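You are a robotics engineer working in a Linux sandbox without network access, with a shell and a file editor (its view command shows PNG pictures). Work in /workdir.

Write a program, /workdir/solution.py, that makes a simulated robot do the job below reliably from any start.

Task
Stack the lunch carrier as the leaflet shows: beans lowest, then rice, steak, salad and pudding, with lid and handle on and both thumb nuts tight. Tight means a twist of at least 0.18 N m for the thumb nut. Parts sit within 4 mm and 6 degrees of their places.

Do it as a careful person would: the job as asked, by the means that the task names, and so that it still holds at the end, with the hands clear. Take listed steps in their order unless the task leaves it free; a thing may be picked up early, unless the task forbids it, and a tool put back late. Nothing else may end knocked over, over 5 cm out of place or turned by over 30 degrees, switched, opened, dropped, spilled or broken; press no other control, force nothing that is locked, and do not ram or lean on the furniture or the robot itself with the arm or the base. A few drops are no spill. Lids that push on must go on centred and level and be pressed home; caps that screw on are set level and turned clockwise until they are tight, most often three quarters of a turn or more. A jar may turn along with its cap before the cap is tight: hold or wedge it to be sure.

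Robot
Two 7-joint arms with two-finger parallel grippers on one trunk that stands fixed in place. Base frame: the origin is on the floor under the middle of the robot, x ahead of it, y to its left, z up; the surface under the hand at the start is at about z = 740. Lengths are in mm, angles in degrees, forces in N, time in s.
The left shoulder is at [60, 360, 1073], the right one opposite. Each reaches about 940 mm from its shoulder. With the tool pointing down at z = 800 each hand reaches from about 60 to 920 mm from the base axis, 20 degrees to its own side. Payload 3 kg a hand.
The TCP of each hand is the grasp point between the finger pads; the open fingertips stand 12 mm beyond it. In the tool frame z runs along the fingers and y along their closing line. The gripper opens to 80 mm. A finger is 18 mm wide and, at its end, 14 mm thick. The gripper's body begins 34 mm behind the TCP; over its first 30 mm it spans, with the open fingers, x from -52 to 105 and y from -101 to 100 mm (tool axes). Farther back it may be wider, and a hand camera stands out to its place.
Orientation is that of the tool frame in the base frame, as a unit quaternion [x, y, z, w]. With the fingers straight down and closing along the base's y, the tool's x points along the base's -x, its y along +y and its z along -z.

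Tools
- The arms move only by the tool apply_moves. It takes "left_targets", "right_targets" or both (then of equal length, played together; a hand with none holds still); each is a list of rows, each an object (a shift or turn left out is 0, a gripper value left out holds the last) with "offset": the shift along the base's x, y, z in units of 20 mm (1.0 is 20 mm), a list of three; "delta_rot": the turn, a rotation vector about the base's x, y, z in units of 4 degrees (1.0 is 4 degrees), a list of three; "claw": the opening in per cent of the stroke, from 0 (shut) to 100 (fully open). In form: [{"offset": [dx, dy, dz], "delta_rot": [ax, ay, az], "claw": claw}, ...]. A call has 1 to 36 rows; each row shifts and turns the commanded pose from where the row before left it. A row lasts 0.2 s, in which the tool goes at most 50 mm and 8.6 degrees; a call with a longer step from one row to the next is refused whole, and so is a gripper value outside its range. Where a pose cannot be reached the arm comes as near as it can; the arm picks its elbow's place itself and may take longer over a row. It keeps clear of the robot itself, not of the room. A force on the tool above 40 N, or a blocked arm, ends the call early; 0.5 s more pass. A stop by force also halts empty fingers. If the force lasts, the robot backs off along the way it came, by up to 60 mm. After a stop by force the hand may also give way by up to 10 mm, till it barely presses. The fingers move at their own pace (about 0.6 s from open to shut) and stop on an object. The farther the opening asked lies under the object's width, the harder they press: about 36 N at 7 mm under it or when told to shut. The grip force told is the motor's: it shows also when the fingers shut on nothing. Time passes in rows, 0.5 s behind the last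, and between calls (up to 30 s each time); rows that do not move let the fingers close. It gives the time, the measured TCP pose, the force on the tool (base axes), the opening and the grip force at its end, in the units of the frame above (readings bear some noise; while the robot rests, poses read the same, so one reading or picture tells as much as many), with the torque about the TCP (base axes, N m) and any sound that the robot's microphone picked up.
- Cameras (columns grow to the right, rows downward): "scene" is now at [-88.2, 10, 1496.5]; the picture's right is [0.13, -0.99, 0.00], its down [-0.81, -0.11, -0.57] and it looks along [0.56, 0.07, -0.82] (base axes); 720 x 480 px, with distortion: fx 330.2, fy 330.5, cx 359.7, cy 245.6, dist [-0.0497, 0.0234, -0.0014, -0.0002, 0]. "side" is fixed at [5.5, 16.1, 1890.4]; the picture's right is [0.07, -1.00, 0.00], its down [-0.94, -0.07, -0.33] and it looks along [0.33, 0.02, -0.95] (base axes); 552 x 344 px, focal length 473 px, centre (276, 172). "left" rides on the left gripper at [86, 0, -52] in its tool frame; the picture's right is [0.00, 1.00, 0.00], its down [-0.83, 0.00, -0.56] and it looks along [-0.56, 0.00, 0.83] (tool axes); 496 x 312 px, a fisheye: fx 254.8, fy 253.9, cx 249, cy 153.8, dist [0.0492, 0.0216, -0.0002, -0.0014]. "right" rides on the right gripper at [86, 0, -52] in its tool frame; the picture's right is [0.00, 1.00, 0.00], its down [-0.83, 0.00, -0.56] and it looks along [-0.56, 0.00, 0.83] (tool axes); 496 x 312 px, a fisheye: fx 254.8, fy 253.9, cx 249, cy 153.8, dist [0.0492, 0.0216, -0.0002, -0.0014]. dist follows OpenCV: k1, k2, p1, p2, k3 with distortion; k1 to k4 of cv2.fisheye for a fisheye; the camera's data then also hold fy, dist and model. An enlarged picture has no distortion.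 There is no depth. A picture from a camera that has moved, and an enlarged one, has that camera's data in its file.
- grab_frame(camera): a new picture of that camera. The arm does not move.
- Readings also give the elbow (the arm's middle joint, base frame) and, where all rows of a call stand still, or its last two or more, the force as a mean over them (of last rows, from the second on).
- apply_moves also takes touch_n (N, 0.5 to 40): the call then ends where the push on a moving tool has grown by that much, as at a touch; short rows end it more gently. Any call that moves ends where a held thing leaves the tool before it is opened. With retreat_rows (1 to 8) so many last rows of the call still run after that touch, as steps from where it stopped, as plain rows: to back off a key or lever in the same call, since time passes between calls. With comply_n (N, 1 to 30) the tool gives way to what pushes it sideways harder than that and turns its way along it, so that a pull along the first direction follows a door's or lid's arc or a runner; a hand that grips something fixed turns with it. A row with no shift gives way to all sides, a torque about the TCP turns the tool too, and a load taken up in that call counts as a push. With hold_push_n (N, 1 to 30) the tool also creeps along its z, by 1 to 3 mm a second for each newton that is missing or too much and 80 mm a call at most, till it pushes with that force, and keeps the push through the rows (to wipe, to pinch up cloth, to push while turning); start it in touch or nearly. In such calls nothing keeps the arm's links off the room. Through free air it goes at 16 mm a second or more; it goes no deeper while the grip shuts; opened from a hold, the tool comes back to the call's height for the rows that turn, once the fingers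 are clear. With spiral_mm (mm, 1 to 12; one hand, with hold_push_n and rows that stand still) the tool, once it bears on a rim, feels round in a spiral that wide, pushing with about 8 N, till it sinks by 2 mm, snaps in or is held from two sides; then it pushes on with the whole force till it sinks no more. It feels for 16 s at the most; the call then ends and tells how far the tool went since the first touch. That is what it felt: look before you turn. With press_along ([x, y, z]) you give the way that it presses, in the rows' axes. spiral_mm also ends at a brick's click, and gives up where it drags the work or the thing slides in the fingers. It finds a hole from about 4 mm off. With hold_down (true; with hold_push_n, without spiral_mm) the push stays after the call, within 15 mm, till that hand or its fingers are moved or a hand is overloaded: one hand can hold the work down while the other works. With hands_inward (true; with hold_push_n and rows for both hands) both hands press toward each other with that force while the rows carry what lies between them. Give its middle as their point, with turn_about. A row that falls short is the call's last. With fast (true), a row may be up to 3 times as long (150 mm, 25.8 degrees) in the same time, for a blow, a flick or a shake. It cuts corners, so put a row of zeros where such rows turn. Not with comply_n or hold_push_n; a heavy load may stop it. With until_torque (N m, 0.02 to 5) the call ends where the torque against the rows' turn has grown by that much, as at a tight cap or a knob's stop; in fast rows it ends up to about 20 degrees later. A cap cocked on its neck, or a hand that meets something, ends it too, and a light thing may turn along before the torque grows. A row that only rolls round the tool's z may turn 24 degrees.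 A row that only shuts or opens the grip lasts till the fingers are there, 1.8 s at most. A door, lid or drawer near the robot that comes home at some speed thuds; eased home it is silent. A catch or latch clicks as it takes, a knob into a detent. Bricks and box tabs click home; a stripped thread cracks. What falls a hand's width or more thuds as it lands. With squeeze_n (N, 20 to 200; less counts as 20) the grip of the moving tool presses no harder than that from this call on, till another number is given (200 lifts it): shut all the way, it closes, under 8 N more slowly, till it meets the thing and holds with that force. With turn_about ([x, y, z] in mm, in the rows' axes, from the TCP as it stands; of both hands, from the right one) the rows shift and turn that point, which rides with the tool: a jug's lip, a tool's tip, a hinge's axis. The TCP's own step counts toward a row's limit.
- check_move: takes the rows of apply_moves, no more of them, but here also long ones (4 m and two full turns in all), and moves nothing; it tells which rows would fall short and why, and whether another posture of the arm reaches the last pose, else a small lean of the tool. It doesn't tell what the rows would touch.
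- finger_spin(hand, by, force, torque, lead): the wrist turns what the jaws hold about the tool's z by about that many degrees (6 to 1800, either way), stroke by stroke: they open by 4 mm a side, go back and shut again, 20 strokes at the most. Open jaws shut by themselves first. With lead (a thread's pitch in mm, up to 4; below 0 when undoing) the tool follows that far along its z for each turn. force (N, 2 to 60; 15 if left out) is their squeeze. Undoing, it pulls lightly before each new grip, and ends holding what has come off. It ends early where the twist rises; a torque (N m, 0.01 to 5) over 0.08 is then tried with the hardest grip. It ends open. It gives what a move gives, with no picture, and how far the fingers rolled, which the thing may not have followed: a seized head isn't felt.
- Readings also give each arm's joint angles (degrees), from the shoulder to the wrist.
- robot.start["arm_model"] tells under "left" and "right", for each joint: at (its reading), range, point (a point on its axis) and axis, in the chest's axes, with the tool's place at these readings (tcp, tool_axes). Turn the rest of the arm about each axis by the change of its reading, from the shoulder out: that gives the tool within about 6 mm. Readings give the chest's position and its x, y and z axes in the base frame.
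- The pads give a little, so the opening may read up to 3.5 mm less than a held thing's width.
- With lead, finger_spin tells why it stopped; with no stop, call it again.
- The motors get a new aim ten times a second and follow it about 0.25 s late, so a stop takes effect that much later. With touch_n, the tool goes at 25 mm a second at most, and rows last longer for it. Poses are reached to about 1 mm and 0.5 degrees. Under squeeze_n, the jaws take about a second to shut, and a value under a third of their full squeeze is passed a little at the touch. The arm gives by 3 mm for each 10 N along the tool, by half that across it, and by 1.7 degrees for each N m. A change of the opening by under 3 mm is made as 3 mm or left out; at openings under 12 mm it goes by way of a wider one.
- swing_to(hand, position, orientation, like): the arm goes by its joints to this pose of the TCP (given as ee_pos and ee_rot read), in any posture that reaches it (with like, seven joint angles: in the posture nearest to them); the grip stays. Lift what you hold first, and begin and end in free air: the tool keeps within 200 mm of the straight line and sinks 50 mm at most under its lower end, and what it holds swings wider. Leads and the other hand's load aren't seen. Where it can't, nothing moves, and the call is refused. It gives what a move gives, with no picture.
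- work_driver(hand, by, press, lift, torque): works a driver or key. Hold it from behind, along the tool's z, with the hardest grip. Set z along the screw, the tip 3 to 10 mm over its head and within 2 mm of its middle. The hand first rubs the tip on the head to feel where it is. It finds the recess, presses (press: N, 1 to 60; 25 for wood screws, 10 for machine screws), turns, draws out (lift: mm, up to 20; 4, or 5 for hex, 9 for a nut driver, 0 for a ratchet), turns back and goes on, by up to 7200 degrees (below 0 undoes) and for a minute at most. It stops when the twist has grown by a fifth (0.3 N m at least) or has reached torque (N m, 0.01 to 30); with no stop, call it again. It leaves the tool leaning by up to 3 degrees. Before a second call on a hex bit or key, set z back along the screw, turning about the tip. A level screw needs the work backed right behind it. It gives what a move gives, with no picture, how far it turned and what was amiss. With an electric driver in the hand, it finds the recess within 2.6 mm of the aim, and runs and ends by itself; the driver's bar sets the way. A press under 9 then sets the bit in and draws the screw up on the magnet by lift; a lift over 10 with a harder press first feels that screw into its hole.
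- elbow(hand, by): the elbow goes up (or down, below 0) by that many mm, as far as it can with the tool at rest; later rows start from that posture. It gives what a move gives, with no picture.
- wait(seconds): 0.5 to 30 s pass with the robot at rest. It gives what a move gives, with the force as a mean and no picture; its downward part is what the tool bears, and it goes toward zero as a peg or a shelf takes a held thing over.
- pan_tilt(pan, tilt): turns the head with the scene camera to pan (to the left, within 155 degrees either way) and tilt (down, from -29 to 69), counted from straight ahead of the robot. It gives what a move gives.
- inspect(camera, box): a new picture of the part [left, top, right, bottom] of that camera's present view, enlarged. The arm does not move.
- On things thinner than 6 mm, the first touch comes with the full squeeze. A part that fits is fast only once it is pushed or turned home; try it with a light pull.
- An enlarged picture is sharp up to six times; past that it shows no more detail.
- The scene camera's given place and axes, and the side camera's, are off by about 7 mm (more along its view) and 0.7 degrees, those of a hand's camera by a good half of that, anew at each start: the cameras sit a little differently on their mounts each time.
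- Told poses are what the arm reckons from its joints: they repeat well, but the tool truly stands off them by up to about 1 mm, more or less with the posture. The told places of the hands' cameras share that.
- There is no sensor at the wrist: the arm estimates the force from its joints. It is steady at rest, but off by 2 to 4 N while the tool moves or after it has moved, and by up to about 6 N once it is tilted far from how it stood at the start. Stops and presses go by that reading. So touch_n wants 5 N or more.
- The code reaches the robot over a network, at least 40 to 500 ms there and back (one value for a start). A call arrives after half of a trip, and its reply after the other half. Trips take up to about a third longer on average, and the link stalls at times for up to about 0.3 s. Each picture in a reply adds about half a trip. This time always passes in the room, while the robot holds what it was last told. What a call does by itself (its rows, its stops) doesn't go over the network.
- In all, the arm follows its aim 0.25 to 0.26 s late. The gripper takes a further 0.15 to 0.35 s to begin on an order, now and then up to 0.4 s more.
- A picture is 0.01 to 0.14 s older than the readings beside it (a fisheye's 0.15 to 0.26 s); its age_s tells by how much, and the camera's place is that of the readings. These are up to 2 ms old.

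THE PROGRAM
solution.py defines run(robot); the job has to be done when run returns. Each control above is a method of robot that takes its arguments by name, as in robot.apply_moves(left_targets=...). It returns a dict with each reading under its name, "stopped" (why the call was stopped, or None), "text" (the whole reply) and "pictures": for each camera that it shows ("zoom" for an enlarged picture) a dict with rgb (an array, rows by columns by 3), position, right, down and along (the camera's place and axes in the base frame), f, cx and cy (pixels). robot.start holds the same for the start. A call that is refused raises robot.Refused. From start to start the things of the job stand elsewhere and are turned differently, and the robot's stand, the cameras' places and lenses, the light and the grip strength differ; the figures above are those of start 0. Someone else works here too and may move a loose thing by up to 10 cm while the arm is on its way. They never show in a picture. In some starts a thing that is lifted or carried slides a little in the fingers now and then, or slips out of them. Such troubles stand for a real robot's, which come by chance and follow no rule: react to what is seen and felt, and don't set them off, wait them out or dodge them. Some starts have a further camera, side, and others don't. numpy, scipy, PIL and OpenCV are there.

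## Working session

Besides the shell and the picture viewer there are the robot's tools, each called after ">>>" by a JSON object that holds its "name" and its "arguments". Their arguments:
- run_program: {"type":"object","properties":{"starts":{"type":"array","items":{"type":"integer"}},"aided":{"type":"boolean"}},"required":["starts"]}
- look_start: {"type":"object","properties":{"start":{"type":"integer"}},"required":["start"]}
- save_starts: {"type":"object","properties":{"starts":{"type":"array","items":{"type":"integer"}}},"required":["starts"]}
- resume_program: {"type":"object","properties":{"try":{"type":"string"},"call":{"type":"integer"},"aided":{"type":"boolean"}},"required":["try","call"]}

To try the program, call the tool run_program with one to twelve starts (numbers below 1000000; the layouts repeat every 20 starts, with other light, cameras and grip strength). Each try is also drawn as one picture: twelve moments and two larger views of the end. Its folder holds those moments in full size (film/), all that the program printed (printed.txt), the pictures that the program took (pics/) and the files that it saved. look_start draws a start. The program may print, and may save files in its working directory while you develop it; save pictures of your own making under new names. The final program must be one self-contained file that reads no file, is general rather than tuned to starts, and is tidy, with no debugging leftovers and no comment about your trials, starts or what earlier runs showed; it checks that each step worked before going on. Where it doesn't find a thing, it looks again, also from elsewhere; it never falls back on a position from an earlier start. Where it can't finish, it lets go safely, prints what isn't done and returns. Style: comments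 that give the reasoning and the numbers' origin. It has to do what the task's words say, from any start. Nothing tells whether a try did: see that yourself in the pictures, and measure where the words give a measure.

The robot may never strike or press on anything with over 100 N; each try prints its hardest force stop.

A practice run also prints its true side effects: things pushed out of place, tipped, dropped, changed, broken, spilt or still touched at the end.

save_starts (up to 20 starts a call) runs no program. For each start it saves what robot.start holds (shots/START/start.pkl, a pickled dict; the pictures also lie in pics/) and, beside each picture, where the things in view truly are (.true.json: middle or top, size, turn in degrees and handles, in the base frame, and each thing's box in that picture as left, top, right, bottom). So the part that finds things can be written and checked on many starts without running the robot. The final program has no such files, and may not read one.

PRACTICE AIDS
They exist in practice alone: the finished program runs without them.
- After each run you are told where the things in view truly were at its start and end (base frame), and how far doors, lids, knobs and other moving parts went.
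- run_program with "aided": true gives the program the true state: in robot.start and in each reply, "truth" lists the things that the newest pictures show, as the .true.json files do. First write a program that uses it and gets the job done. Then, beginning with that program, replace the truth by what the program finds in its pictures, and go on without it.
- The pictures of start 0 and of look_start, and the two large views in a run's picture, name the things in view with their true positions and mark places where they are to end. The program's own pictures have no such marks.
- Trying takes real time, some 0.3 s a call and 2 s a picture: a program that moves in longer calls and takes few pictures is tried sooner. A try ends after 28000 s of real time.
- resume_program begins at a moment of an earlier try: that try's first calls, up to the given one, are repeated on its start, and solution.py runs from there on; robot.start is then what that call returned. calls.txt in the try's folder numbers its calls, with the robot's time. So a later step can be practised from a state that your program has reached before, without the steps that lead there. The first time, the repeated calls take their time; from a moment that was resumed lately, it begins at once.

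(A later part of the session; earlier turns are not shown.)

```bash
cd /workdir && grep -A24 -m1 "plan . handle" runs/022_start5/trace.txt | cut -c1-200; echo; grep -A24 -m1 "plan . first" runs/022_start14/trace.txt | cut -c1-200; echo; awk '$1>=455 && $1<=535' runs/022_start14/trace.txt | cut -c1-220 | sed -n '1,12p;36,50p'; echo; awk '$1>=560' runs/022_start15/trace.txt | cut -c1-220; grep -h " frame . frame" runs/022_*/trace.txt | awk '{printf "%s/%s ",$7,$NF}'
```

```text
301 t629.3 plan l handle strain 0.21 lean 0 
307 t642.9 stack l frame share 0.85 hole 0.86 err [-0.6, 0.1, -1.1] 0.3 tilt 0.2/0 
311 t647.7 rod l frame share 0.88 hole 0.96  off [0.8, 0.65, 0.67]
312 t647.7 rod l frame share 0.93 hole 0.83  off [1.07, 0.58, 0.64]
312 t647.7 rods l err [-0.2, 0.6, -1.2] 0.4 tilt 0.0/0 
318 t659.0 located l handle share 0.86 hole 1.00 err [-0.6, 0.7, -1.0] -0.2 tilt 0.2/0 
320 t661.8 located l handle share 0.77 hole 1.00 err [-0.8, 0.7, -0.8] 0.1 tilt 0.5/0 
324 t669.9 held l handle share 0.82 hole 0.92 err [0.4, 0.9, -1.1] -0.6 tilt 1.1/0 slid [-0.37, 0.57, -0.72, 0.35, 0.83, 0.41]
330 t680.4 frame l frame share 0.78 hole 0.90 err [-0.2, 0.4, -1.1] 0.2 tilt 0.1/0 n 379.0
332 t682.6 held l handle share 0.74 hole 0.67 err [0.5, 2.2, -0.7] -1.3 tilt 0.7/1 slid [0.55, 1.02, -0.35, 0.6, 0.12, 0.81]
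332 t682.6 aligned l miss 2.13
334 t684.9 held l handle share 0.79 hole 0.71 err [0.4, 2.7, -0.1] -0.6 tilt 0.1/1 slid [0.37, 0.38, -0.26, 0.04, -0.23, -0.27]
334 t684.9 aligned l miss 0.45
336 t687.9 held l handle share 0.75 hole 0.62 err [0.2, 2.9, 0.3] -1.6 tilt 0.9/1 slid [-0.06, 0.02, -0.05, 0.59, 0.03, 0.79]
336 t687.9 entered l off [[0.98, -0.92, -0.64], [-0.78, 0.94, 1.65]]
339 t691.6 held l handle share 0.76 hole 0.65 err [0.8, 2.2, 0.0] -0.9 tilt 0.2/1 slid [0.17, 0.03, -0.09, -0.42, 0.15, -0.76]
339 t691.6 aligned l miss 0.91
342 t695.9 held l handle share 0.73 hole 0.54 err [0.1, 2.5, -0.1] -1.5 tilt 0.7/1 slid [-0.21, 0.01, 0.09, 0.41, -0.21, 0.73]
342 t695.9 entered l off [[0.98, -1.24, 0.38], [-0.66, 0.48, 1.93]]
345 t699.6 held l handle share 0.79 hole 0.62 err [0.5, 2.8, 0.1] -0.5 tilt 0.8/2 slid [0.25, 0.01, -0.12, -0.47, 0.2, -0.99]
345 t699.6 aligned l miss 1.36
348 t703.9 held l handle share 0.74 hole 0.54 err [0.4, 2.0, -0.1] -1.9 tilt 0.9/1 slid [-0.11, -0.05, 0.05, 0.52, -0.13, 1.05]
348 t703.9 entered l off [[1.42, -1.02, -0.99], [-0.72, 1.24, 1.17]]
349 t706.2 setback the handle catches on a rod's tip  
350 t707.6 spot l at [375.0, -150.0, 738.14] lean 1.79 tilt 0.0

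373 t617.4 plan l first thumb nut strain 0.32 lean 0 
378 t625.9 stack l frame share 0.76 hole 0.68 err [-0.1, -1.3, -1.1] 0.4 tilt 0.2/0 
381 t628.7 rod l frame share 0.96 hole 1.00  off [-0.05, 1.2, 0.23]
381 t628.7 rods l err [0.0, -0.5, -1.4] 0.4 tilt 0.0/0 
386 t636.0 located l first thumb nut share 0.97 hole 1.00 err [0.8, 0.2, 0.2]  tilt 0.1/0 
388 t637.9 located l first thumb nut share 0.95 hole 1.00 err [1.3, 1.2, 0.7]  tilt 0.1/0 
392 t644.8 held l first thumb nut share 0.98 hole 1.00 err [0.8, 0.8, 0.1]  tilt 0.2/0 slid [0.33, -0.07, -1.73, -0.04, 0.02, 0.0]
397 t654.6 frame l frame share 0.61 hole 0.38 err [-0.1, -1.7, -2.4] 0.2 tilt 0.1/0 n 408.0
399 t656.1 held l first thumb nut share 0.96 hole 1.00 err [0.3, 1.7, 0.3]  tilt 0.2/0 slid [0.53, 0.04, -0.36, -0.01, 0.11, -0.0]
399 t656.1 aligned l miss 0.53
401 t659.1 held l first thumb nut share 0.95 hole 1.00 err [-0.3, 1.4, 0.5]  tilt 0.5/0 slid [-0.14, -0.05, 0.08, -0.35, 0.21, 0.0]
401 t659.1 entered l off [[0.26, 0.32, -0.1]]
404 t661.8 held l first thumb nut share 0.94 hole 1.00 err [0.3, 1.9, 0.0]  tilt 0.2/0 slid [0.13, 0.02, -0.07, 0.36, -0.01, -0.0]
404 t661.8 aligned l miss 0.67
406 t664.7 held l first thumb nut share 0.99 hole 1.00 err [-0.3, 0.8, -0.0]  tilt 0.3/0 slid [-0.21, 0.0, 0.15, -0.14, -0.15, 0.0]
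406 t664.7 entered l off [[0.26, 0.64, -0.64]]
409 t667.3 held l first thumb nut share 0.92 hole 1.00 err [-0.3, 1.6, -0.3]  tilt 0.4/0 slid [0.32, 0.02, -0.2, 0.23, 0.07, 0.0]
409 t667.3 aligned l miss 0.38
411 t670.2 held l first thumb nut share 0.98 hole 1.00 err [-0.0, 2.2, 0.4]  tilt 0.4/0 slid [0.05, -0.0, -0.02, -0.03, 0.08, 0.0]
411 t670.2 entered l off [[0.49, 1.04, -0.22]]
412 t671.8 setback the first thumb nut catches on a rod's tip  
413 t673.1 spot l at [475.0, -200.0, 738.36] lean 0.33 tilt 0.0
418 t683.0 plan l first thumb nut strain 0.31 lean 0 
423 t691.6 stack l frame share 0.71 hole 0.78 err [-0.3, -0.6, -1.6] 0.2 tilt 0.1/0 
426 t694.5 rod l frame share 0.95 hole 1.00  off [0.13, 0.41, 0.53]

457 t741.1 stroke l F [3.5, -0.7, -2.3] T -0.23 w 24.8 g 36.0 z 986.0 yaw 35 stroke 0.0 stopped 0.0
459 t743.8 nut l first thumb nut share 0.90 hole 0.93 err [-1.4, 0.7, 1.0]  tilt 0.4/0 | frame 97.0 tilt 0 handle 0 nuts [(50.0, 970.0)] 
462 t750.4 stroke l F [5.3, 0.1, -0.4] T -0.26 w 26.4 g 35.6 z 985.5 yaw 35 stroke 1.0 stopped 0.0
464 t753.5 nut l first thumb nut share 0.96 hole 1.00 err [-1.7, 1.2, 0.5]  tilt 0.4/0 | frame 98.0 tilt 0 handle 0 nuts [(-71.0, 970.0)] 
467 t760.8 stroke l F [3.0, 0.3, -0.5] T -0.21 w 26.4 g 35.8 z 985.1 yaw 35 stroke 2.0 stopped 0.0
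469 t763.4 nut l first thumb nut share 0.90 hole 1.00 err [-2.2, 1.2, 0.2]  tilt 0.4/0 | frame 99.0 tilt 0 handle 0 nuts [(168.0, 970.0)] 
472 t769.9 stroke l F [3.8, 1.4, -2.0] T -0.22 w 24.8 g 36.2 z 984.5 yaw 35 stroke 3.0 stopped 0.0
474 t772.6 nut l first thumb nut share 0.92 hole 1.00 err [-2.2, 0.8, 0.8]  tilt 0.4/0 | frame 101.0 tilt 0 handle 0 nuts [(46.0, 969.0)] 
477 t777.0 stroke l F [0.3, 0.2, -0.3] T -0.37 w 26.4 g 36.0 z 984.9 yaw 136 stroke 4.0 stopped 1.0
479 t778.7 nut l first thumb nut share 0.90 hole 0.93 err [-2.0, 0.5, 0.7]  tilt 0.3/0 | frame 101.0 tilt 0 handle 0 nuts [(27.0, 969.0)] 
482 t784.7 stroke l F [0.1, 0.8, -2.1] T -0.13 w 24.8 g 35.4 z 984.6 yaw 92 stroke 5.0 stopped 1.0
484 t786.6 nut l first thumb nut share 0.89 hole 0.87 err [-0.7, 0.0, -0.4]  tilt 0.2/0 | frame 101.0 tilt 0 handle 0 nuts [(-31.0, 969.0)] 

561 t910.1 nut l first thumb nut share 0.93 hole 0.90 err [-0.4, 0.4, 0.4]  tilt 0.1/0 | frame 109.0 tilt 0 handle 0 nuts [(51.0, 966.0)] 
564 t916.0 stroke l F [2.9, -1.0, -0.4] T 0.0 w 26.4 g 28.1 z 980.9 yaw 48 stroke 13.0 stopped 0.0
566 t918.5 nut l first thumb nut share 0.89 hole 0.80 err [-1.8, 0.6, 0.3]  tilt 0.1/0 | frame 109.0 tilt 0 handle 0 nuts [(-70.0, 966.0)] 
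569 t924.4 stroke l F [1.3, 0.0, -0.9] T -0.06 w 26.4 g 28.0 z 981.0 yaw 48 stroke 14.0 stopped 0.0
571 t927.0 nut l first thumb nut share 0.95 hole 0.97 err [-0.8, -0.1, -0.2]  tilt 0.1/0 | frame 110.0 tilt 0 handle 0 nuts [(170.0, 966.0)] 
574 t933.3 stroke l F [2.8, -1.2, -1.9] T -0.08 w 24.8 g 28.2 z 980.5 yaw 48 stroke 15.0 stopped 0.0
577 t935.7 seated l first thumb nut share 0.89 hole 0.80 err [0.6, 1.8, 2.1]  tilt 0.4/0 shift [-2.72, 1.15, 3.06]
577 t935.7 setback the first thumb nut is not in its place  
0.97/191.0 0.79/420.0 0.94/327.0 0.84/280.0 0.91/260.0 0.72/99.0 0.90/377.0 0.61/408.0 0.73/411.0 0.39/407.0 0.90/197.0 0.67/420.0 0.89/383.0 0.85/299.0 0.81/270.0 0.82/80.0 0.93/400.0 0.59/369.0 0.88/154.0 0.81/357.0 0.93/322.0 0.79/294.0 0.93/268.0 0.71/84.0 0.78/379.0 0.79/379.0 0.77/379.0 
```

```bash
cd /workdir; ls; wc -l src/* dev/*.py; cat build.sh; cat src/a_geom.py src/b_shapes.py
```

```text
build.sh
dev
mont.py
pics
runs
shots
solution.py
src
src_v1
src_v2
start0
   100 src/a_geom.py
   283 src/b_shapes.py
   317 src/c_fit.py
   276 src/d_arm.py
   177 src/e_scene.py
   169 src/f_plan.py
   399 src/g_job.py
    14 dev/c1.py
    15 dev/c2.py
     7 dev/ed.py
     7 dev/g1.py
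     7 dev/g2.py
    13 dev/g3.py
   140 dev/geo.py
    21 dev/h1.py
    12 dev/h2.py
    14 dev/h3.py
    35 dev/ik0.py
    28 dev/lay.py
    40 dev/p0.py
    23 dev/p1.py
    21 dev/rv.py
    18 dev/s0.py
     6 dev/s1.py
    15 dev/s2.py
     7 dev/s3.py
     8 dev/strip.py
    12 dev/t0.py
   101 dev/trace.py
    43 dev/x0.py
    69 dev/x1.py
    23 dev/x_nut.py
  2420 total
#!/bin/sh
# ./build.sh            final program (trace calls stripped)
# ./build.sh dev [STATE.pkl] [EXTRA.py]   with tracing, optionally resumed from a checkpoint
cd /workdir
if [ "$1" = dev ]; then
  cat src/*.py dev/trace.py > solution.py; shift
  for f in "$@"; do case $f in
    *.pkl) python3 -c "import base64,sys;print('import base64;STATE=pickle.loads(base64.b64decode(%r))'%base64.b64encode(open('$f','rb').read()))" >> solution.py;;
    *) cat $f >> solution.py;; esac; done
else
  python3 dev/strip.py > solution.py
fi
python3 -m pyflakes solution.py 2>/dev/null; python3 -c "import solution"
import collections
import itertools
import math

import cv2
import numpy as np
from scipy import ndimage
from scipy.spatial.transform import Rotation

# --------------------------------------------------------------------------------------------
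# Poses: 4 x 4 matrices, in mm and degrees
# --------------------------------------------------------------------------------------------

UP = np.array([0.0, 0.0, 1.0])


def rigid(position=(0, 0, 0), turn=(0, 0, 0)):
    """The pose at a position, turned by a rotation vector."""
    pose = np.eye(4)
    pose[:3, :3] = cv2.Rodrigues(np.radians(np.asarray(turn, float)))[0]
    pose[:3, 3] = position
    return pose


def upright(x, y, z, yaw):
    return rigid((x, y, z), (0, 0, yaw))


def pointing_down(x, y, z, yaw):
    """A tool pose with the fingers straight down and the tool's x along the heading yaw."""
    return upright(x, y, z, yaw) @ rigid(turn=(180, 0, 0))


def shifted(pose, step):
    return rigid(step) @ pose


def raised(pose, z):
    return shifted(pose, (0, 0, z - pose[2, 3]))


def turned(pose, angle):
    """The pose turned about the vertical through its own origin."""
    return upright(*pose[:3, 3], angle) @ shifted(pose, -pose[:3, 3])


def turns_of(pose, angles):
    return [turned(pose, angle) for angle in angles]


def apply(pose, points):
    return np.asarray(points, float) @ pose[:3, :3].T + pose[:3, 3]


def placed(poses, points):
    """The points, carried by each of many poses: poses by points by 3."""
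    return np.einsum("...ij,bj->...bi", poses[..., :3, :3], points) + poses[..., None, :3, 3]


def inverse(pose):
    return np.linalg.inv(pose)


def yaw_of(pose):
    return math.degrees(math.atan2(pose[1, 0], pose[0, 0]))


def tilt_of(pose):
    """The angle between a pose's z and the upright."""
    return math.degrees(math.acos(np.clip(pose[2, 2], -1, 1)))


def lean_of(tool):
    """The angle by which the fingers are off pointing straight down."""
    return 180 - tilt_of(tool)


def wrap(angle, period=360.0):
    return (angle + period / 2) % period - period / 2


def unit(vectors):
    return vectors / np.maximum(np.linalg.norm(vectors, axis=-1, keepdims=True), 1e-9)


def dot(a, b):
    return np.sum(a * b, axis=-1)


def step_between(a, b):
    """Shift and rotation vector, in the base's axes, that lead from pose a to pose b."""
    turn = Rotation.from_matrix(b[:3, :3] @ a[:3, :3].T).as_rotvec(degrees=True)
    return b[:3, 3] - a[:3, 3], turn


def apart(a, b):
    """The distance between two poses on the table's plane."""
    return float(np.linalg.norm(a[:2, 3] - b[:2, 3]))




# --------------------------------------------------------------------------------------------
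# The carrier's parts, as measured in enlarged pictures. Each has its origin in the middle of
# its underside, z up and its holes along x.
# --------------------------------------------------------------------------------------------

ROD = 70.0       # from the carrier's middle to each rod, and so to each hole
TIP = 244.0      # height of the rods' tips

# sense: +1 if the tone rises toward the right of the edge's run, -1 if it falls, 0 if either.
Edge = collections.namedtuple("Edge", "name points sense")
Solid = collections.namedtuple("Solid", "low high is_round")
# The tool's pose in the part's frame, the part's width there, and the opening to come with.
Grip = collections.namedtuple("Grip", "pose width opening")
WIDE = (0, 10, -10, 20, -20, 30, -30)    # leans for grips that need not thread the part


def ring(x, z, radius, start=0, end=360, count=40):
    angles = np.radians(np.linspace(start, end, count, endpoint=False))
    return np.stack([x + radius * np.cos(angles), radius * np.sin(angles), z + 0 * angles], 1)


def arc(name, *args, **keywords):
    return Edge(name, ring(*args, **keywords), 0)


def line(name, start, end, count):
    return Edge(name, np.linspace(start, end, count), 0)


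def bearing(eye, x=0.0):
    return math.degrees(math.atan2(eye[1], eye[0] - x))


def flanks(name, x, radius, low, high, eye, count):
    """The two outlines of an upright cylinder, as the eye sees it."""
    half = math.degrees(math.acos(min(1.0, radius / max(math.hypot(eye[0] - x, eye[1]), 1e-6))))
    feet = ring(x, low, radius, bearing(eye, x) - half, bearing(eye, x) + 3 * half, 2)
    return [line(name, foot, foot + (high - low) * UP, count) for foot in feet]


def ears(z, hole, sweep):
    """The two holes and, over sweep degrees, the outlines of the ears round them."""
    return [edge for x, out in ((ROD, 0), (-ROD, 180)) for edge in (
        arc("hole", x, z, hole, count=24),
        arc("ear", x, z, 11, out - sweep / 2, out + sweep / 2, count=36))]


def drum(x, radius, low, high):
    return Solid(np.array([x - radius, -radius, low]), np.array([x + radius, radius, high]), True)


def block(low, high):
    return Solid(np.array(low, float), np.array(high, float), False)


def pinch(seat, width, opening, leans=(0, 10, -10)):
    """Grips at the pose seat: the fingers come down its z and close along its y, either way round.

    They also lean about the closing line; 10 degrees move the wrist by 36 mm, for things at the
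    ends of the arms' reach. A fingertip's corner then goes no deeper than the upright tip.
    """
    return [Grip(seat @ pointing_down(0, 0, 12 * math.cos(a) + 9 * abs(math.sin(a)) - 12, yaw)
                 @ rigid(turn=(0, lean, 0)), width, opening)
            for yaw in (0, 180) for lean, a in zip(leans, np.radians(leans))]


def all_round(grips, angles):
    """The grips, turned about the part's z by each of the angles."""
    return [grip._replace(pose=upright(0, 0, 0, a) @ grip.pose) for a in angles for grip in grips]


def rings(*circles):
    return np.vstack([ring(x, z, radius, count=16 if radius > 12 else 8) for x, z, radius in circles])


def bosses(*heights):
    return [(x, z, 11) for x in (ROD, -ROD) for z in heights]


class Shape:
    solids = []             # lie just inside the part: what it hides from view
    bulk = []               # lie just outside it: what the arm keeps clear of
    hull = None             # points on its outside: what it rests on and bumps with
    grips = []              # the grips by which it is threaded onto the rods
    holds = []              # the grips by which it is moved on the table, however it lies
    core = 55.0             # nothing else can lie within this distance of its middle
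    yaws = range(0, 180, 4)         # the turns in which it looks different
    rough_yaws, step = [0], 6.0     # the turns and the grid that do to notice it on the table
    holes = [(ROD, 0, 0), (-ROD, 0, 0)]    # where the rods enter it
    behind_hand = True      # whether the camera's own hand can hide it

    def edges(self, eye):
        """The outlines that it shows to an eye at this place in its own frame."""
        raise NotImplementedError

    def patches(self, eye):
        """(points, tint) for surfaces of a telling colour; TopView explains the tints."""
        return []


class Pan(Shape):
    solids = [drum(0, 52.6, 0, 39)]
    bulk = [drum(0, 56, 0, 42), block((-81, -11, 0), (81, 11, 34))]
    # A pan is wider than the jaws, so it is pinched by its wall, midway between the ears.
    # The fingertips then stay 3 mm above the food.
    grips = all_round(pinch(rigid((0, 54, 40)), 4.3, 20), (0, 180))
    # Also elsewhere on the wall; on its side, across foot and rim; upside down, by an ear.
    holds = (all_round(pinch(rigid((0, 54, 40)), 4.3, 20, WIDE), (0, 25, 50, 130, 155, 180, 205, 230, 310, 335))
             + all_round(pinch(rigid((0, 44, 21), (-90, 0, 0)), 42, 70, [0]), range(0, 360, 15))
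             + all_round(pinch(rigid((68, 0, 27), (180, 0, 0)), 22, 44, WIDE), (0, 180)))
    hull = rings((0, 0, 51), (0, 42, 55), *bosses(30, 34))
    holes = [(ROD, 0, 30), (-ROD, 0, 30)]

    def __init__(self, food, wall):
        self.food, self.wall = food, wall

    def edges(self, eye):
        # The rim is a dark wire, 1.2 mm in radius: it shows one edge to either side.
        wire = ring(0, 41.1, 54.0, count=120)
        side = 1.2 * unit(np.cross(np.cross(UP, wire), eye - wire))
        return [Edge("rim", wire + side, 1), Edge("rim", wire - side, -1)] + ears(34, 4.0, 240)

    def patches(self, eye):
        food = np.vstack([ring(0, 26, r, count=r // 2) for r in (10, 24)])
        wall = ring(0, 14, 53, bearing(eye) - 45, bearing(eye) + 45, 12)
        from_above = math.hypot(*eye[:2]) < 0.3 * eye[2]
        return [(food, self.food)] + ([] if from_above else [(wall, self.wall)])


class Lid(Shape):
    solids = [drum(0, 14.5, 0, 21), drum(0, 55, 0, 8)] + [drum(x, 10.3, 0, 23) for x in (ROD, -ROD)]
    bulk = [drum(0, 56, 0, 12), block((-81, -16, 0), (81, 16, 24))]
    # By the knob, the fingertips 2.5 mm above the dome; both bosses are then in the camera's view.
    grips = pinch(rigid((0, 0, 26)), 30.8, 50)
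    # By the knob any way round; upside down, by a boss.
    holds = (all_round(pinch(rigid((0, 0, 26)), 30.8, 50, WIDE), range(0, 180, 30))
             + all_round(pinch(rigid((ROD, 0, 6), (180, 0, 0)), 22, 44, WIDE), (0, 180)))
    hull = rings((0, 0, 50), (0, 9, 56), (0, 24, 15), *bosses(0, 24))

    def edges(self, eye):
        near = bearing(eye)
        return ([arc("disc", 0, 9, 56, count=100), arc("knob", 0, 22, 15.8, near + 100, near + 260)]
                + flanks("knob", 0, 15.8, 17, 22, eye, 6) + ears(24, 3.9, 360))

    def patches(self, eye):
        return [(ring(0, 22, 8, count=12), (-0.06, -0.09, -0.85))]


class Handle(Shape):
    solids = [block((-30, -5, 30), (30, 5, 41)), block((-64, -10.3, 0), (64, 10.3, 5))] + [
        block((x - 1.5, -7, 7), (x + 1.5, 7, 43)) for x in (29.5, -29.5)]
    bulk = [block((-81, -11, 0), (81, 11, 6)), block((-32, -9, 0), (32, 9, 44))]
    # Across its two posts: the camera then sees it broadside, with both holes.
    grips = pinch(upright(0, 0, 34, 90), 62, 80)
    # Also by the wood; on its side, across the posts again; upside down, by its plate.
    holds = (pinch(upright(0, 0, 34, 90), 62, 80, WIDE) + pinch(rigid((0, 0, 35.5)), 15, 36, WIDE)
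             + all_round(pinch(rigid((0, 7, 34), (-90, 0, 0)) @ rigid(turn=(0, 0, 90)), 62, 80, WIDE), (0, 180))
             + pinch(rigid((0, 0, 3), (180, 0, 0)), 22, 44, [0]))
    hull = np.vstack([rings(*bosses(0, 6)), list(itertools.product((-31, 31), (-8, 8), (6, 43.5)))])
    core, rough_yaws, step = 11.0, range(0, 180, 10), 5.0

    def edges(self, eye):
        # The wooden grip is a level cylinder, 7.7 mm in radius, with its axis 35.5 mm up.
        toward = math.atan2(eye[2] - 35.5, eye[1])
        half = math.acos(7.7 / math.hypot(eye[2] - 35.5, eye[1]))
        wood = [(7.7 * math.cos(a), 35.5 + 7.7 * math.sin(a)) for a in (toward + half, toward - half)]
        # Of each post: its sides, and the top's edges toward the eye (rounded) and away from it.
        posts = [line("post", (x + side * dx, y0, z0), (x + side * dx, y1, z1), 16)
                 for x in (29.5, -29.5) for side in [math.copysign(1, eye[0] - x)]
                 for dx, y0, z0, y1, z1 in ((1.6, -7, 42.4, 7, 42.4), (-1.6, -7, 43.4, 7, 43.4),
                                            (1.6, 8.1, 12, 8.1, 41), (1.6, -8.1, 12, -8.1, 41))]
        return (posts + [line("wood", (-25, y, z), (25, y, z), 30) for y, z in wood]
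                + [line("plate", (-60, y, 5.8), (60, y, 5.8), 50) for y in (11, -11)]
                + ears(5.8, 3.9, 200))

    def patches(self, eye):
        return [(np.linspace((-20, 0, 35.5), (20, 0, 35.5), 12), (0.33, 0.26, -0.15))]


class Nut(Shape):
    solids = [drum(0, 12.5, 0, 12)]
    bulk = [drum(0, 14, 0, 14)]
    core, yaws, step = 11.0, [0], 2.5
    grips = all_round(pinch(rigid((0, 0, 15)), 26.5, 42), range(0, 180, 30))
    holds = (all_round(pinch(rigid((0, 0, 15)), 26.5, 42, WIDE), range(0, 180, 30))
             + all_round(pinch(rigid((1.5, 0, 7), (0, 90, 0)), 26.5, 42, WIDE), range(0, 360, 15)))
    hull = rings((0, 0, 13.5), (0, 14, 13.5))
    holes = [(0, 0, 0)]

    def edges(self, eye):
        return [arc("hole", 0, 14, 3.25, count=30), arc("knurl", 0, 13, 13.5, count=72)]

    def patches(self, eye):
        return [(ring(0, 14, 9, count=12), (0.24, 1.22, -0.42))]


class Plate(Shape):
    """The foot of the frame."""
    solids = [drum(0, 59, 0, 6)]
    bulk = [drum(0, 60, 0, 7), block((-81, -11, 0), (81, 11, 7))]

    def edges(self, eye):
        return [arc("plate", 0, 7, 60, start, start + 156, 60) for start in (12, 192)]

    def patches(self, eye):
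        return [(ring(0, 7, 35, count=12), (-0.08, 0.03, 0.15))]


class Tips(Shape):
    """The threaded ends of the rods, down to the height low."""

    def __init__(self, places=(ROD, -ROD), low=TIP - 23):
        self.places, self.low = places, low

    def edges(self, eye):
        return [edge for x in self.places for edge in
                [arc("tip", x, TIP, 2, count=24)] + flanks("rod", x, 3, self.low, TIP - 3, eye, 20)]


class Stack(Shape):
    """The frame with what is on it so far; of that, only the top part is looked for."""
    # The empty frame is light enough to lift by one rod, with the jaws bearing its moment.
    holds = all_round(pinch(upright(ROD, 0, TIP - 8, 90), 6, 24), (0, 180))
    hull = rings((0, 0, 60), *bosses(0))
    rough_yaws = range(0, 180, 10)

    def __init__(self, layers=((Plate(), np.zeros(3)),)):
        """layers: (shape, place) of the foot and of each part on it."""
        self.layers = list(layers)
        # The lid hides the pans, as each pan hides those under it; handle and nuts hide little.
        cover = max(k for k, (shape, _) in enumerate(layers) if shape.core == Shape.core)
        self.shown = self.layers[cover:]
        self.solids = [Solid(s.low + place, s.high + place, s.is_round)
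                       for shape, place in self.shown for s in shape.solids]
        self.bulk = [Solid(s.low + place * (1, 1, 0), s.high + place, s.is_round)
                     for shape, place in self.layers[:1] + self.shown for s in shape.bulk]
        self.height = max(s.high[2] for s in self.bulk if s.high[0] > ROD > s.low[0] + ROD)
        self.bulk += [drum(x, 3, 0, TIP) for x in (ROD, -ROD)]
        self.rods = Tips(low=self.height + 3)

    def edges(self, eye):
        return self.rods.edges(eye) + [e._replace(points=e.points + place)
                                       for shape, place in self.shown for e in shape.edges(eye - place)]

    def patches(self, eye):
        shape, place = self.shown[0]
        return [(points + place, tint) for points, tint in shape.patches(eye - place)]


class Leaflet(Shape):
    """A white board, 420 by 300 mm, that faces the robot and leans back by 28 degrees."""
    bulk = [block((x, -210, 0), (193, 210, z)) for x, z in ((0, 70), (35, 135), (70, 200), (105, 265))]
    core, yaws, rough_yaws, step = 0.0, range(-30, 31), range(-28, 29, 4), 8.0

    def edges(self, eye):
        return [line("foot", (0, -205, 2), (0, 205, 2), 80)] + [
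            line("side", (5, y, 10), (106, y, 200), 40) for y in (210, -210)]

    def patches(self, eye):
        return [(np.linspace((15, -190, 28), (15, 190, 28), 15), (-0.02, -0.09, 0.63))]


class Fingers(Shape):
    """In the tool's frame: each finger's end, and the seams between its dark pad and its body."""
    behind_hand = False

    def __init__(self, opening):
        self.half = opening / 2

    def edges(self, eye):
        lines = [((9.3, 4, 9.9), (9.3, 12.5, 9.9), 0), ((9.3, 9, 9), (9.3, 9, -4), -1),
                 ((8, 7.2, -5.9), (-8, 7.2, -5.9), -1)]
        return [Edge("finger", (np.linspace(start, end, 14) + (0, self.half, 0)) * (1, side, 1), side * sense)
                for side in (1, -1) for start, end, sense in lines]


def hand_solids(opening):
    """In the tool's frame: the fingers and the gripper's body, which block the camera's view."""
    half = opening / 2
    return [block((-11, half, -40), (11, half + 26, 13)), block((-11, -half - 26, -40), (11, -half, 13)),
            block((-25, -100, -90), (22, 100, -35))]
```

```bash
cd /workdir; cat src/c_fit.py
```

```text
# --------------------------------------------------------------------------------------------
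# Fitting edge models to pictures
# --------------------------------------------------------------------------------------------

FULL_EDGE = 0.12     # a step in log brightness that is surely an edge
FAINT_EDGE = 0.025   # a step no larger than the table's speckle gives along a line


def camera_pose(picture):
    """The told pose of a picture's camera: x to the right, y down, z along the view."""
    pose = np.eye(4)
    u, _, vt = np.linalg.svd(np.stack([picture[k] for k in ("right", "down", "along")], 1))
    pose[:3, :3], pose[:3, 3] = u @ vt, picture["position"]
    return pose


class View:
    """An enlarged, hence undistorted, picture. mount corrects the camera's told pose."""

    def __init__(self, picture, mount=np.eye(4), tool=None, opening=0.0):
        self.told = camera_pose(picture)
        self.pose = self.told @ mount
        self.tool, self.opening = tool, opening
        self.f = float(picture["f"])
        # The told centre counts from the picture's corner, the arrays from a pixel's middle.
        self.centre = np.array([picture["cx"], picture["cy"]], np.float32) - 0.5
        self.rgb = picture["rgb"].astype(np.float32)
        self.size = np.array(self.rgb.shape[1::-1])
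        # On a log scale an edge counts by its ratio of brightness, whatever the exposure;
        # the added 20 levels keep the grain in dark places from counting.
        self.tone = cv2.GaussianBlur(np.log(self.rgb + 20), (0, 0), 0.8)
        self.fields = {}

    def grain(self, blur):
        """Edge directions, as (cos, sin) of twice their angle, seen at a blur in pixels.

        A clean edge gives length 1; speckle and food, with edges every way, give about 0.
        Returns the field and the factor by which it is smaller than the picture.
        """
        level = max(0, round(2 * math.log2(blur)))
        if level not in self.fields:
            shrink = 2 ** (level / 2)
            small = cv2.resize(self.tone, None, fx=1 / shrink, fy=1 / shrink,
                               interpolation=cv2.INTER_AREA)
            gx, gy = (cv2.Sobel(small, cv2.CV_32F, *d, scale=0.25) for d in ((1, 0), (0, 1)))
            tensor = np.stack([gx * gx - gy * gy, 2 * gx * gy, gx * gx + gy * gy], 2).mean(3)
            tensor = cv2.GaussianBlur(tensor, (0, 0), 0.7)
            self.fields[level] = tensor[..., :2] / (tensor[..., 2:] + (FULL_EDGE / 2) ** 2), shrink
        return self.fields[level]

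    def project(self, seen):
        """Pixels of points given in the camera's own frame."""
        return self.f * seen[..., :2] / np.maximum(seen[..., 2:], 1.0) + self.centre

    def pixels(self, points):
        return self.project(apply(inverse(self.pose), points))

    def swept(self, points, shifts):
        """Pixels of the points at each of many shifts: shifts by points by 2."""
        into = inverse(self.pose)
        return self.project(apply(into, points).astype(np.float32)[None]
                            + (shifts @ into[:3, :3].T).astype(np.float32)[:, None])

    def discord(self, shape, pose, shifts):
        """How far the colours speak against the shape at each shift; close up, edges suffice."""
        return 0.0

    def covers(self, pixels, margin=2):
        return np.all((pixels >= margin) & (pixels <= self.size - 1 - margin), axis=-1)

    def behind_hand(self, points):
        """Which of the points the camera's own fingers or gripper hide."""
        if self.tool is None:
            return np.zeros(len(points), bool)
        into_tool = inverse(self.tool)
        return hidden(apply(into_tool, points), apply(into_tool, self.pose[:3, 3]),
                      hand_solids(self.opening))


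def sample(image, pixels, border=cv2.BORDER_REPLICATE):
    pixels = np.asarray(pixels, np.float32)
    return cv2.remap(image, pixels[..., 0], pixels[..., 1], cv2.INTER_LINEAR, borderMode=border)


def hidden(points, eye, solids):
    """Which points one of the solids hides from the eye."""
    ray = eye - points
    ray[np.abs(ray) < 1e-6] = 1e-6
    out = np.zeros(len(points), bool)
    for low, high, is_round in solids:
        near, far = np.sort([(low - points) / ray, (high - points) / ray], axis=0)
        if is_round:
            off, flat = points[:, :2] - np.add(low, high)[:2] / 2, ray[:, :2]
            a, b = dot(flat, flat), dot(off, flat)
            root = np.sqrt(np.maximum(b * b - a * (dot(off, off) - (high[0] - low[0]) ** 2 / 4), 0))
            near[:, 0], far[:, 0] = (-b - root) / a, (-b + root) / a
        out |= np.maximum(near.max(1), 0) < np.minimum(far.min(1), 1)
    return out


class Probes:
    """The visible points of a shape's edges in one view, with their normals in the picture."""

    def __init__(self, shape, view, pose, screens=()):
        """screens: further (shape, pose) that may stand in the line of sight."""
        eye = apply(inverse(pose), view.pose[:3, 3])
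        edges = shape.edges(eye)
        counts = [len(e.points) for e in edges]
        points = np.vstack([e.points for e in edges])
        tangents = np.vstack([np.gradient(e.points, axis=0) for e in edges])
        world = apply(pose, points)
        pixels = view.pixels(world)
        along = unit(view.pixels(apply(pose, points + 0.01 * tangents)) - pixels)
        depth = apply(inverse(view.pose), world)[:, 2]
        keep = view.covers(pixels, 4) & (depth > 20) & ~hidden(points, eye, shape.solids)
        if shape.behind_hand:
            keep &= ~view.behind_hand(world)
        for other, place in screens:
            into = inverse(place)
            keep &= ~hidden(apply(into, world), apply(into, view.pose[:3, 3]), other.solids)
        self.view, self.keep = view, keep
        self.points, self.pixels, self.along = points[keep], pixels[keep], along[keep]
        # With rows growing downward this normal points to the right of the edge's run.
        self.normal = np.stack([-self.along[:, 1], self.along[:, 0]], 1)
        self.scale = view.f / depth[keep]
        self.edge = np.repeat(np.arange(len(edges)), counts)[keep]
        self.sense = np.repeat([e.sense for e in edges], counts)[keep]
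        self.name = np.repeat([e.name for e in edges], counts)[keep]

    def contrast(self, offsets):
        """The step in tone across each probe at these offsets (pixels) along its normal.

        Neighbours on an edge are averaged first: that cancels the table's speckle, not the edge.
        """
        grid = self.pixels[:, None] + offsets[None, :, None] * self.normal[:, None]
        step = (sample(self.view.tone, grid + self.normal[:, None])
                - sample(self.view.tone, grid - self.normal[:, None]))
        index = np.flatnonzero(self.keep)
        total, count = step.copy(), np.ones(len(step))
        for k in (1, 2):
            joined = (index[k:] - index[:-k] == k) & (self.edge[k:] == self.edge[:-k])
            total[k:] += step[:-k] * joined[:, None, None]
            total[:-k] += step[k:] * joined[:, None, None]
            count[k:] += joined
            count[:-k] += joined
        step = total / count[:, None, None]
        strength = np.sqrt(np.mean(step ** 2, axis=2))
        return np.where(step.sum(2) * self.sense[:, None] < 0, 0.0, strength)

    def search(self, reach):
        """Find each probe's edge within reach (mm) of where it is expected."""
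        self.reach = np.clip(reach * self.scale, 2.0, 60.0)
        if not len(self.points):
            self.shift = self.weight = np.zeros(0)
            return self
        width = int(self.reach.max()) + 1
        offsets = np.arange(-width, width + 1.0)
        c = self.contrast(offsets)
        peak = (c[:, 1:-1] >= c[:, :-2]) & (c[:, 1:-1] > c[:, 2:])
        away = offsets[None, 1:-1] / self.reach[:, None]
        merit = peak * np.sqrt(c[:, 1:-1]) * np.exp(-0.7 * away ** 2) * (np.abs(away) <= 1)
        rows, best = np.arange(len(c)), merit.argmax(1) + 1
        before, at, after = c[rows, best - 1], c[rows, best], c[rows, best + 1]
        self.shift = offsets[best] + 0.5 * (after - before) / np.maximum(
            2 * at - before - after, 1e-6) * (merit.max(1) > 0)
        self.weight = np.clip(at / FULL_EDGE, 0, 1) * (at > FAINT_EDGE) * (merit.max(1) > 0)
        return self

    def misses(self, seen_from):
        """Pixels by which the edges found lie off the shape, at this pose in the camera's frame."""
        pixels = self.view.project(apply(seen_from, self.points))
        return dot(pixels - self.pixels, self.normal) - self.shift

    def hits(self):
        """Which probes have an edge within a pixel and a quarter, or 0.25 mm if that is more."""
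        return (self.weight > 0) & (np.abs(self.shift) < np.maximum(1.25, 0.25 * self.scale))


def grid(step, *halves):
    """Shifts on a grid, up to each half either way along x, y and z."""
    spans = [np.arange(-round(half / step), round(half / step) + 1) * step for half in halves]
    return np.stack(np.meshgrid(*spans, indexing="ij"), -1)


def scan(shape, views, poses, step, half, rise=0.0, screens=()):
    """Matches of a shape at these poses, each shifted by up to half sideways and by rise upright.

    Returns the peaks as (score, pose), best first. The score is 1 if every edge is there,
    and about 0 by chance.
    """
    cells = grid(step, half, half, rise)
    shifts = cells.reshape(-1, 3)
    scores = np.zeros((len(poses), len(shifts)))
    for score, pose in zip(scores, poses):
        count = 0
        for view in views:
            probes = Probes(shape, view, pose, screens)
            if not len(probes.points):
                continue
            some = slice(None, None, math.ceil(len(probes.points) / 120))
            field, shrink = view.grain(0.7 * step * np.median(probes.scale))
            pixels = view.swept(apply(pose, probes.points[some]), shifts)
            found = sample(field, (pixels + 0.5) / shrink - 0.5, cv2.BORDER_CONSTANT)
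            nx, ny = probes.normal[some].T
            score += found[..., 0] @ (nx * nx - ny * ny) + found[..., 1] @ (2 * nx * ny)
            count += len(nx)
        score[:] = score / max(count, 20) - views[0].discord(shape, pose, shifts)
    best = scores.max(0)
    peaks = np.flatnonzero(best == ndimage.maximum_filter(best.reshape(cells.shape[:3]), 7).ravel())
    return [(float(best[k]), shifted(poses[scores[:, k].argmax()], shifts[k]))
            for k in peaks[np.argsort(-best[peaks])][:5]]


def adjust(probes, seen_from, x, sigma):
    """Least squares for the unknowns x, each held to zero within its sigma.

    seen_from(x) gives, for each set of probes, the shape's pose in the camera's frame.
    """
    def misses(values):
        return np.concatenate([p.misses(t) for p, t in zip(probes, seen_from(values))])

    weight = np.concatenate([p.weight for p in probes])
    reach = np.concatenate([p.reach for p in probes])
    x, free = x.copy(), np.flatnonzero(sigma)
    now = misses(x)
    slope = np.stack([(misses(x + 0.01 * np.eye(len(x))[k]) - now) / 0.01 for k in free], 1)
    prior, step = sigma[free] ** -2.0, np.zeros(len(free))
    for share in (0.6, 0.4, 0.25, 0.25, 0.25):
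        # Cauchy weights drop the probes that took a neighbouring edge. Neighbours share their
        # pixels, so about five probes count as one measurement good to a pixel.
        w = 0.2 * weight / (1 + ((now + slope @ step) / np.maximum(share * reach, 0.6)) ** 2)
        step = -np.linalg.solve(slope.T @ (w[:, None] * slope) + np.diag(prior),
                                slope.T @ (w * now) + prior * x[free])
    x[free] += step
    return x


class Fit:
    """A shape's pose, refined in one or more views from a guess.

    sigma says how far the guess may be off along and about the axes of the pivot, a pose
    that is the shape's own unless given.
    """

    def __init__(self, shape, views, guess, sigma, reaches, screens=(), pivot=None):
        x, sigma = np.zeros(6), np.array(sigma, float)
        cameras = [inverse(v.pose) for v in views]
        pivot = guess if pivot is None else pivot
        offset = inverse(pivot) @ guess

        def pose(values):
            return pivot @ rigid(values[:3], values[3:]) @ offset

        def probes(reach):
            return [Probes(shape, v, pose(x), screens).search(reach) for v in views]

        for reach in reaches:
            x = adjust(probes(reach), lambda values: [c @ pose(values) for c in cameras], x, sigma)
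        final = probes(reaches[-1])
        self.pose = pose(x)
        self.hits = np.concatenate([p.hits() for p in final])
        self.names = np.concatenate([p.name for p in final])

    def share(self, *names):
        """The share of the visible edges (with these names) that the pictures confirm."""
        chosen = np.isin(self.names, names) if names else np.ones(len(self.hits), bool)
        return float(self.hits[chosen].sum() / max(chosen.sum(), 8))




class TopView(View):
    """One camera's enlarged pictures, joined as if it looked straight down at the table.

    A tint is a colour against the table's: the logs of red to green, of green to blue and of
    brightness. The light and the camera's colour cast drop out of it.
    """
    FAR, NEAR, SIDE = 1350, 150, 1000    # bounds on the table's plane; a pixel is 1 mm there

    def __init__(self, views, table):
        eye = views[0].pose[:3, 3]
        size = (2 * self.SIDE, self.FAR - self.NEAR)
        picture = dict(position=eye, right=(0, -1, 0), down=(-1, 0, 0), along=(0, 0, -1),
                       f=eye[2] - table, cx=self.SIDE - eye[1], cy=self.FAR - eye[0])
        corners = np.array([(x, y, table) for x in (self.FAR, self.NEAR) for y in (self.SIDE, -self.SIDE)])
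        in_top = np.float32([(-0.5, -0.5), (size[0] - 0.5, -0.5), (-0.5, size[1] - 0.5), np.add(size, -0.5)])
        total = np.zeros((size[1], size[0], 4), np.float32)
        for view in views:
            seen = apply(inverse(view.pose), corners)
            warp = cv2.getPerspectiveTransform(
                np.float32(view.f * seen[:, :2] / seen[:, 2:] + view.centre), in_top)
            total += cv2.warpPerspective(np.dstack([view.rgb, np.ones_like(view.rgb[..., 0])]), warp, size)
        shown = total[..., 3] > 0.5
        rgb = total[..., :3] / np.maximum(total[..., 3:], 0.5)
        middle = np.s_[self.FAR - 750:self.FAR - 250:5, self.SIDE - 550:self.SIDE + 550:5]
        table_colour = np.median(rgb[middle][shown[middle]], axis=0)
        rgb[~shown] = table_colour
        super().__init__(dict(picture, rgb=rgb))
        self.table = table
        r, g, b = cv2.split(np.log((cv2.blur(rgb, (3, 3)) + 5) / (table_colour + 5)))
        self.tints = np.dstack([r - g, g - b, (r + g + b) / 3])

    def discord(self, shape, pose, shifts):
        total = 0.0
        for points, tint in shape.patches(apply(inverse(pose), self.pose[:3, 3])):
            found = np.median(sample(self.tints, self.swept(apply(pose, points), shifts)), axis=1)
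            # Shade and gloss change the brightness most, and any tint by about 0.2.
            total += np.maximum(np.linalg.norm((found - tint) * (1, 1, 0.5), axis=1) - 0.2, 0)
        return total

    def find(self, shape):
        """Likely places of a shape on the table, as (score, pose)."""
        rough = [peak for x in range(300, 1000, 200) for y in range(-600, 601, 200) for peak in
                 scan(shape, [self], turns_of(upright(x, y, self.table, 0), shape.rough_yaws), shape.step, 100)]
        rough.sort(key=lambda peak: -peak[0])
        return [scan(shape, [self], turns_of(upright(*pose[:3, 3], 0), shape.yaws), shape.step / 2.5,
                     3 * shape.step)[0] for _, pose in rough[:6]]
```

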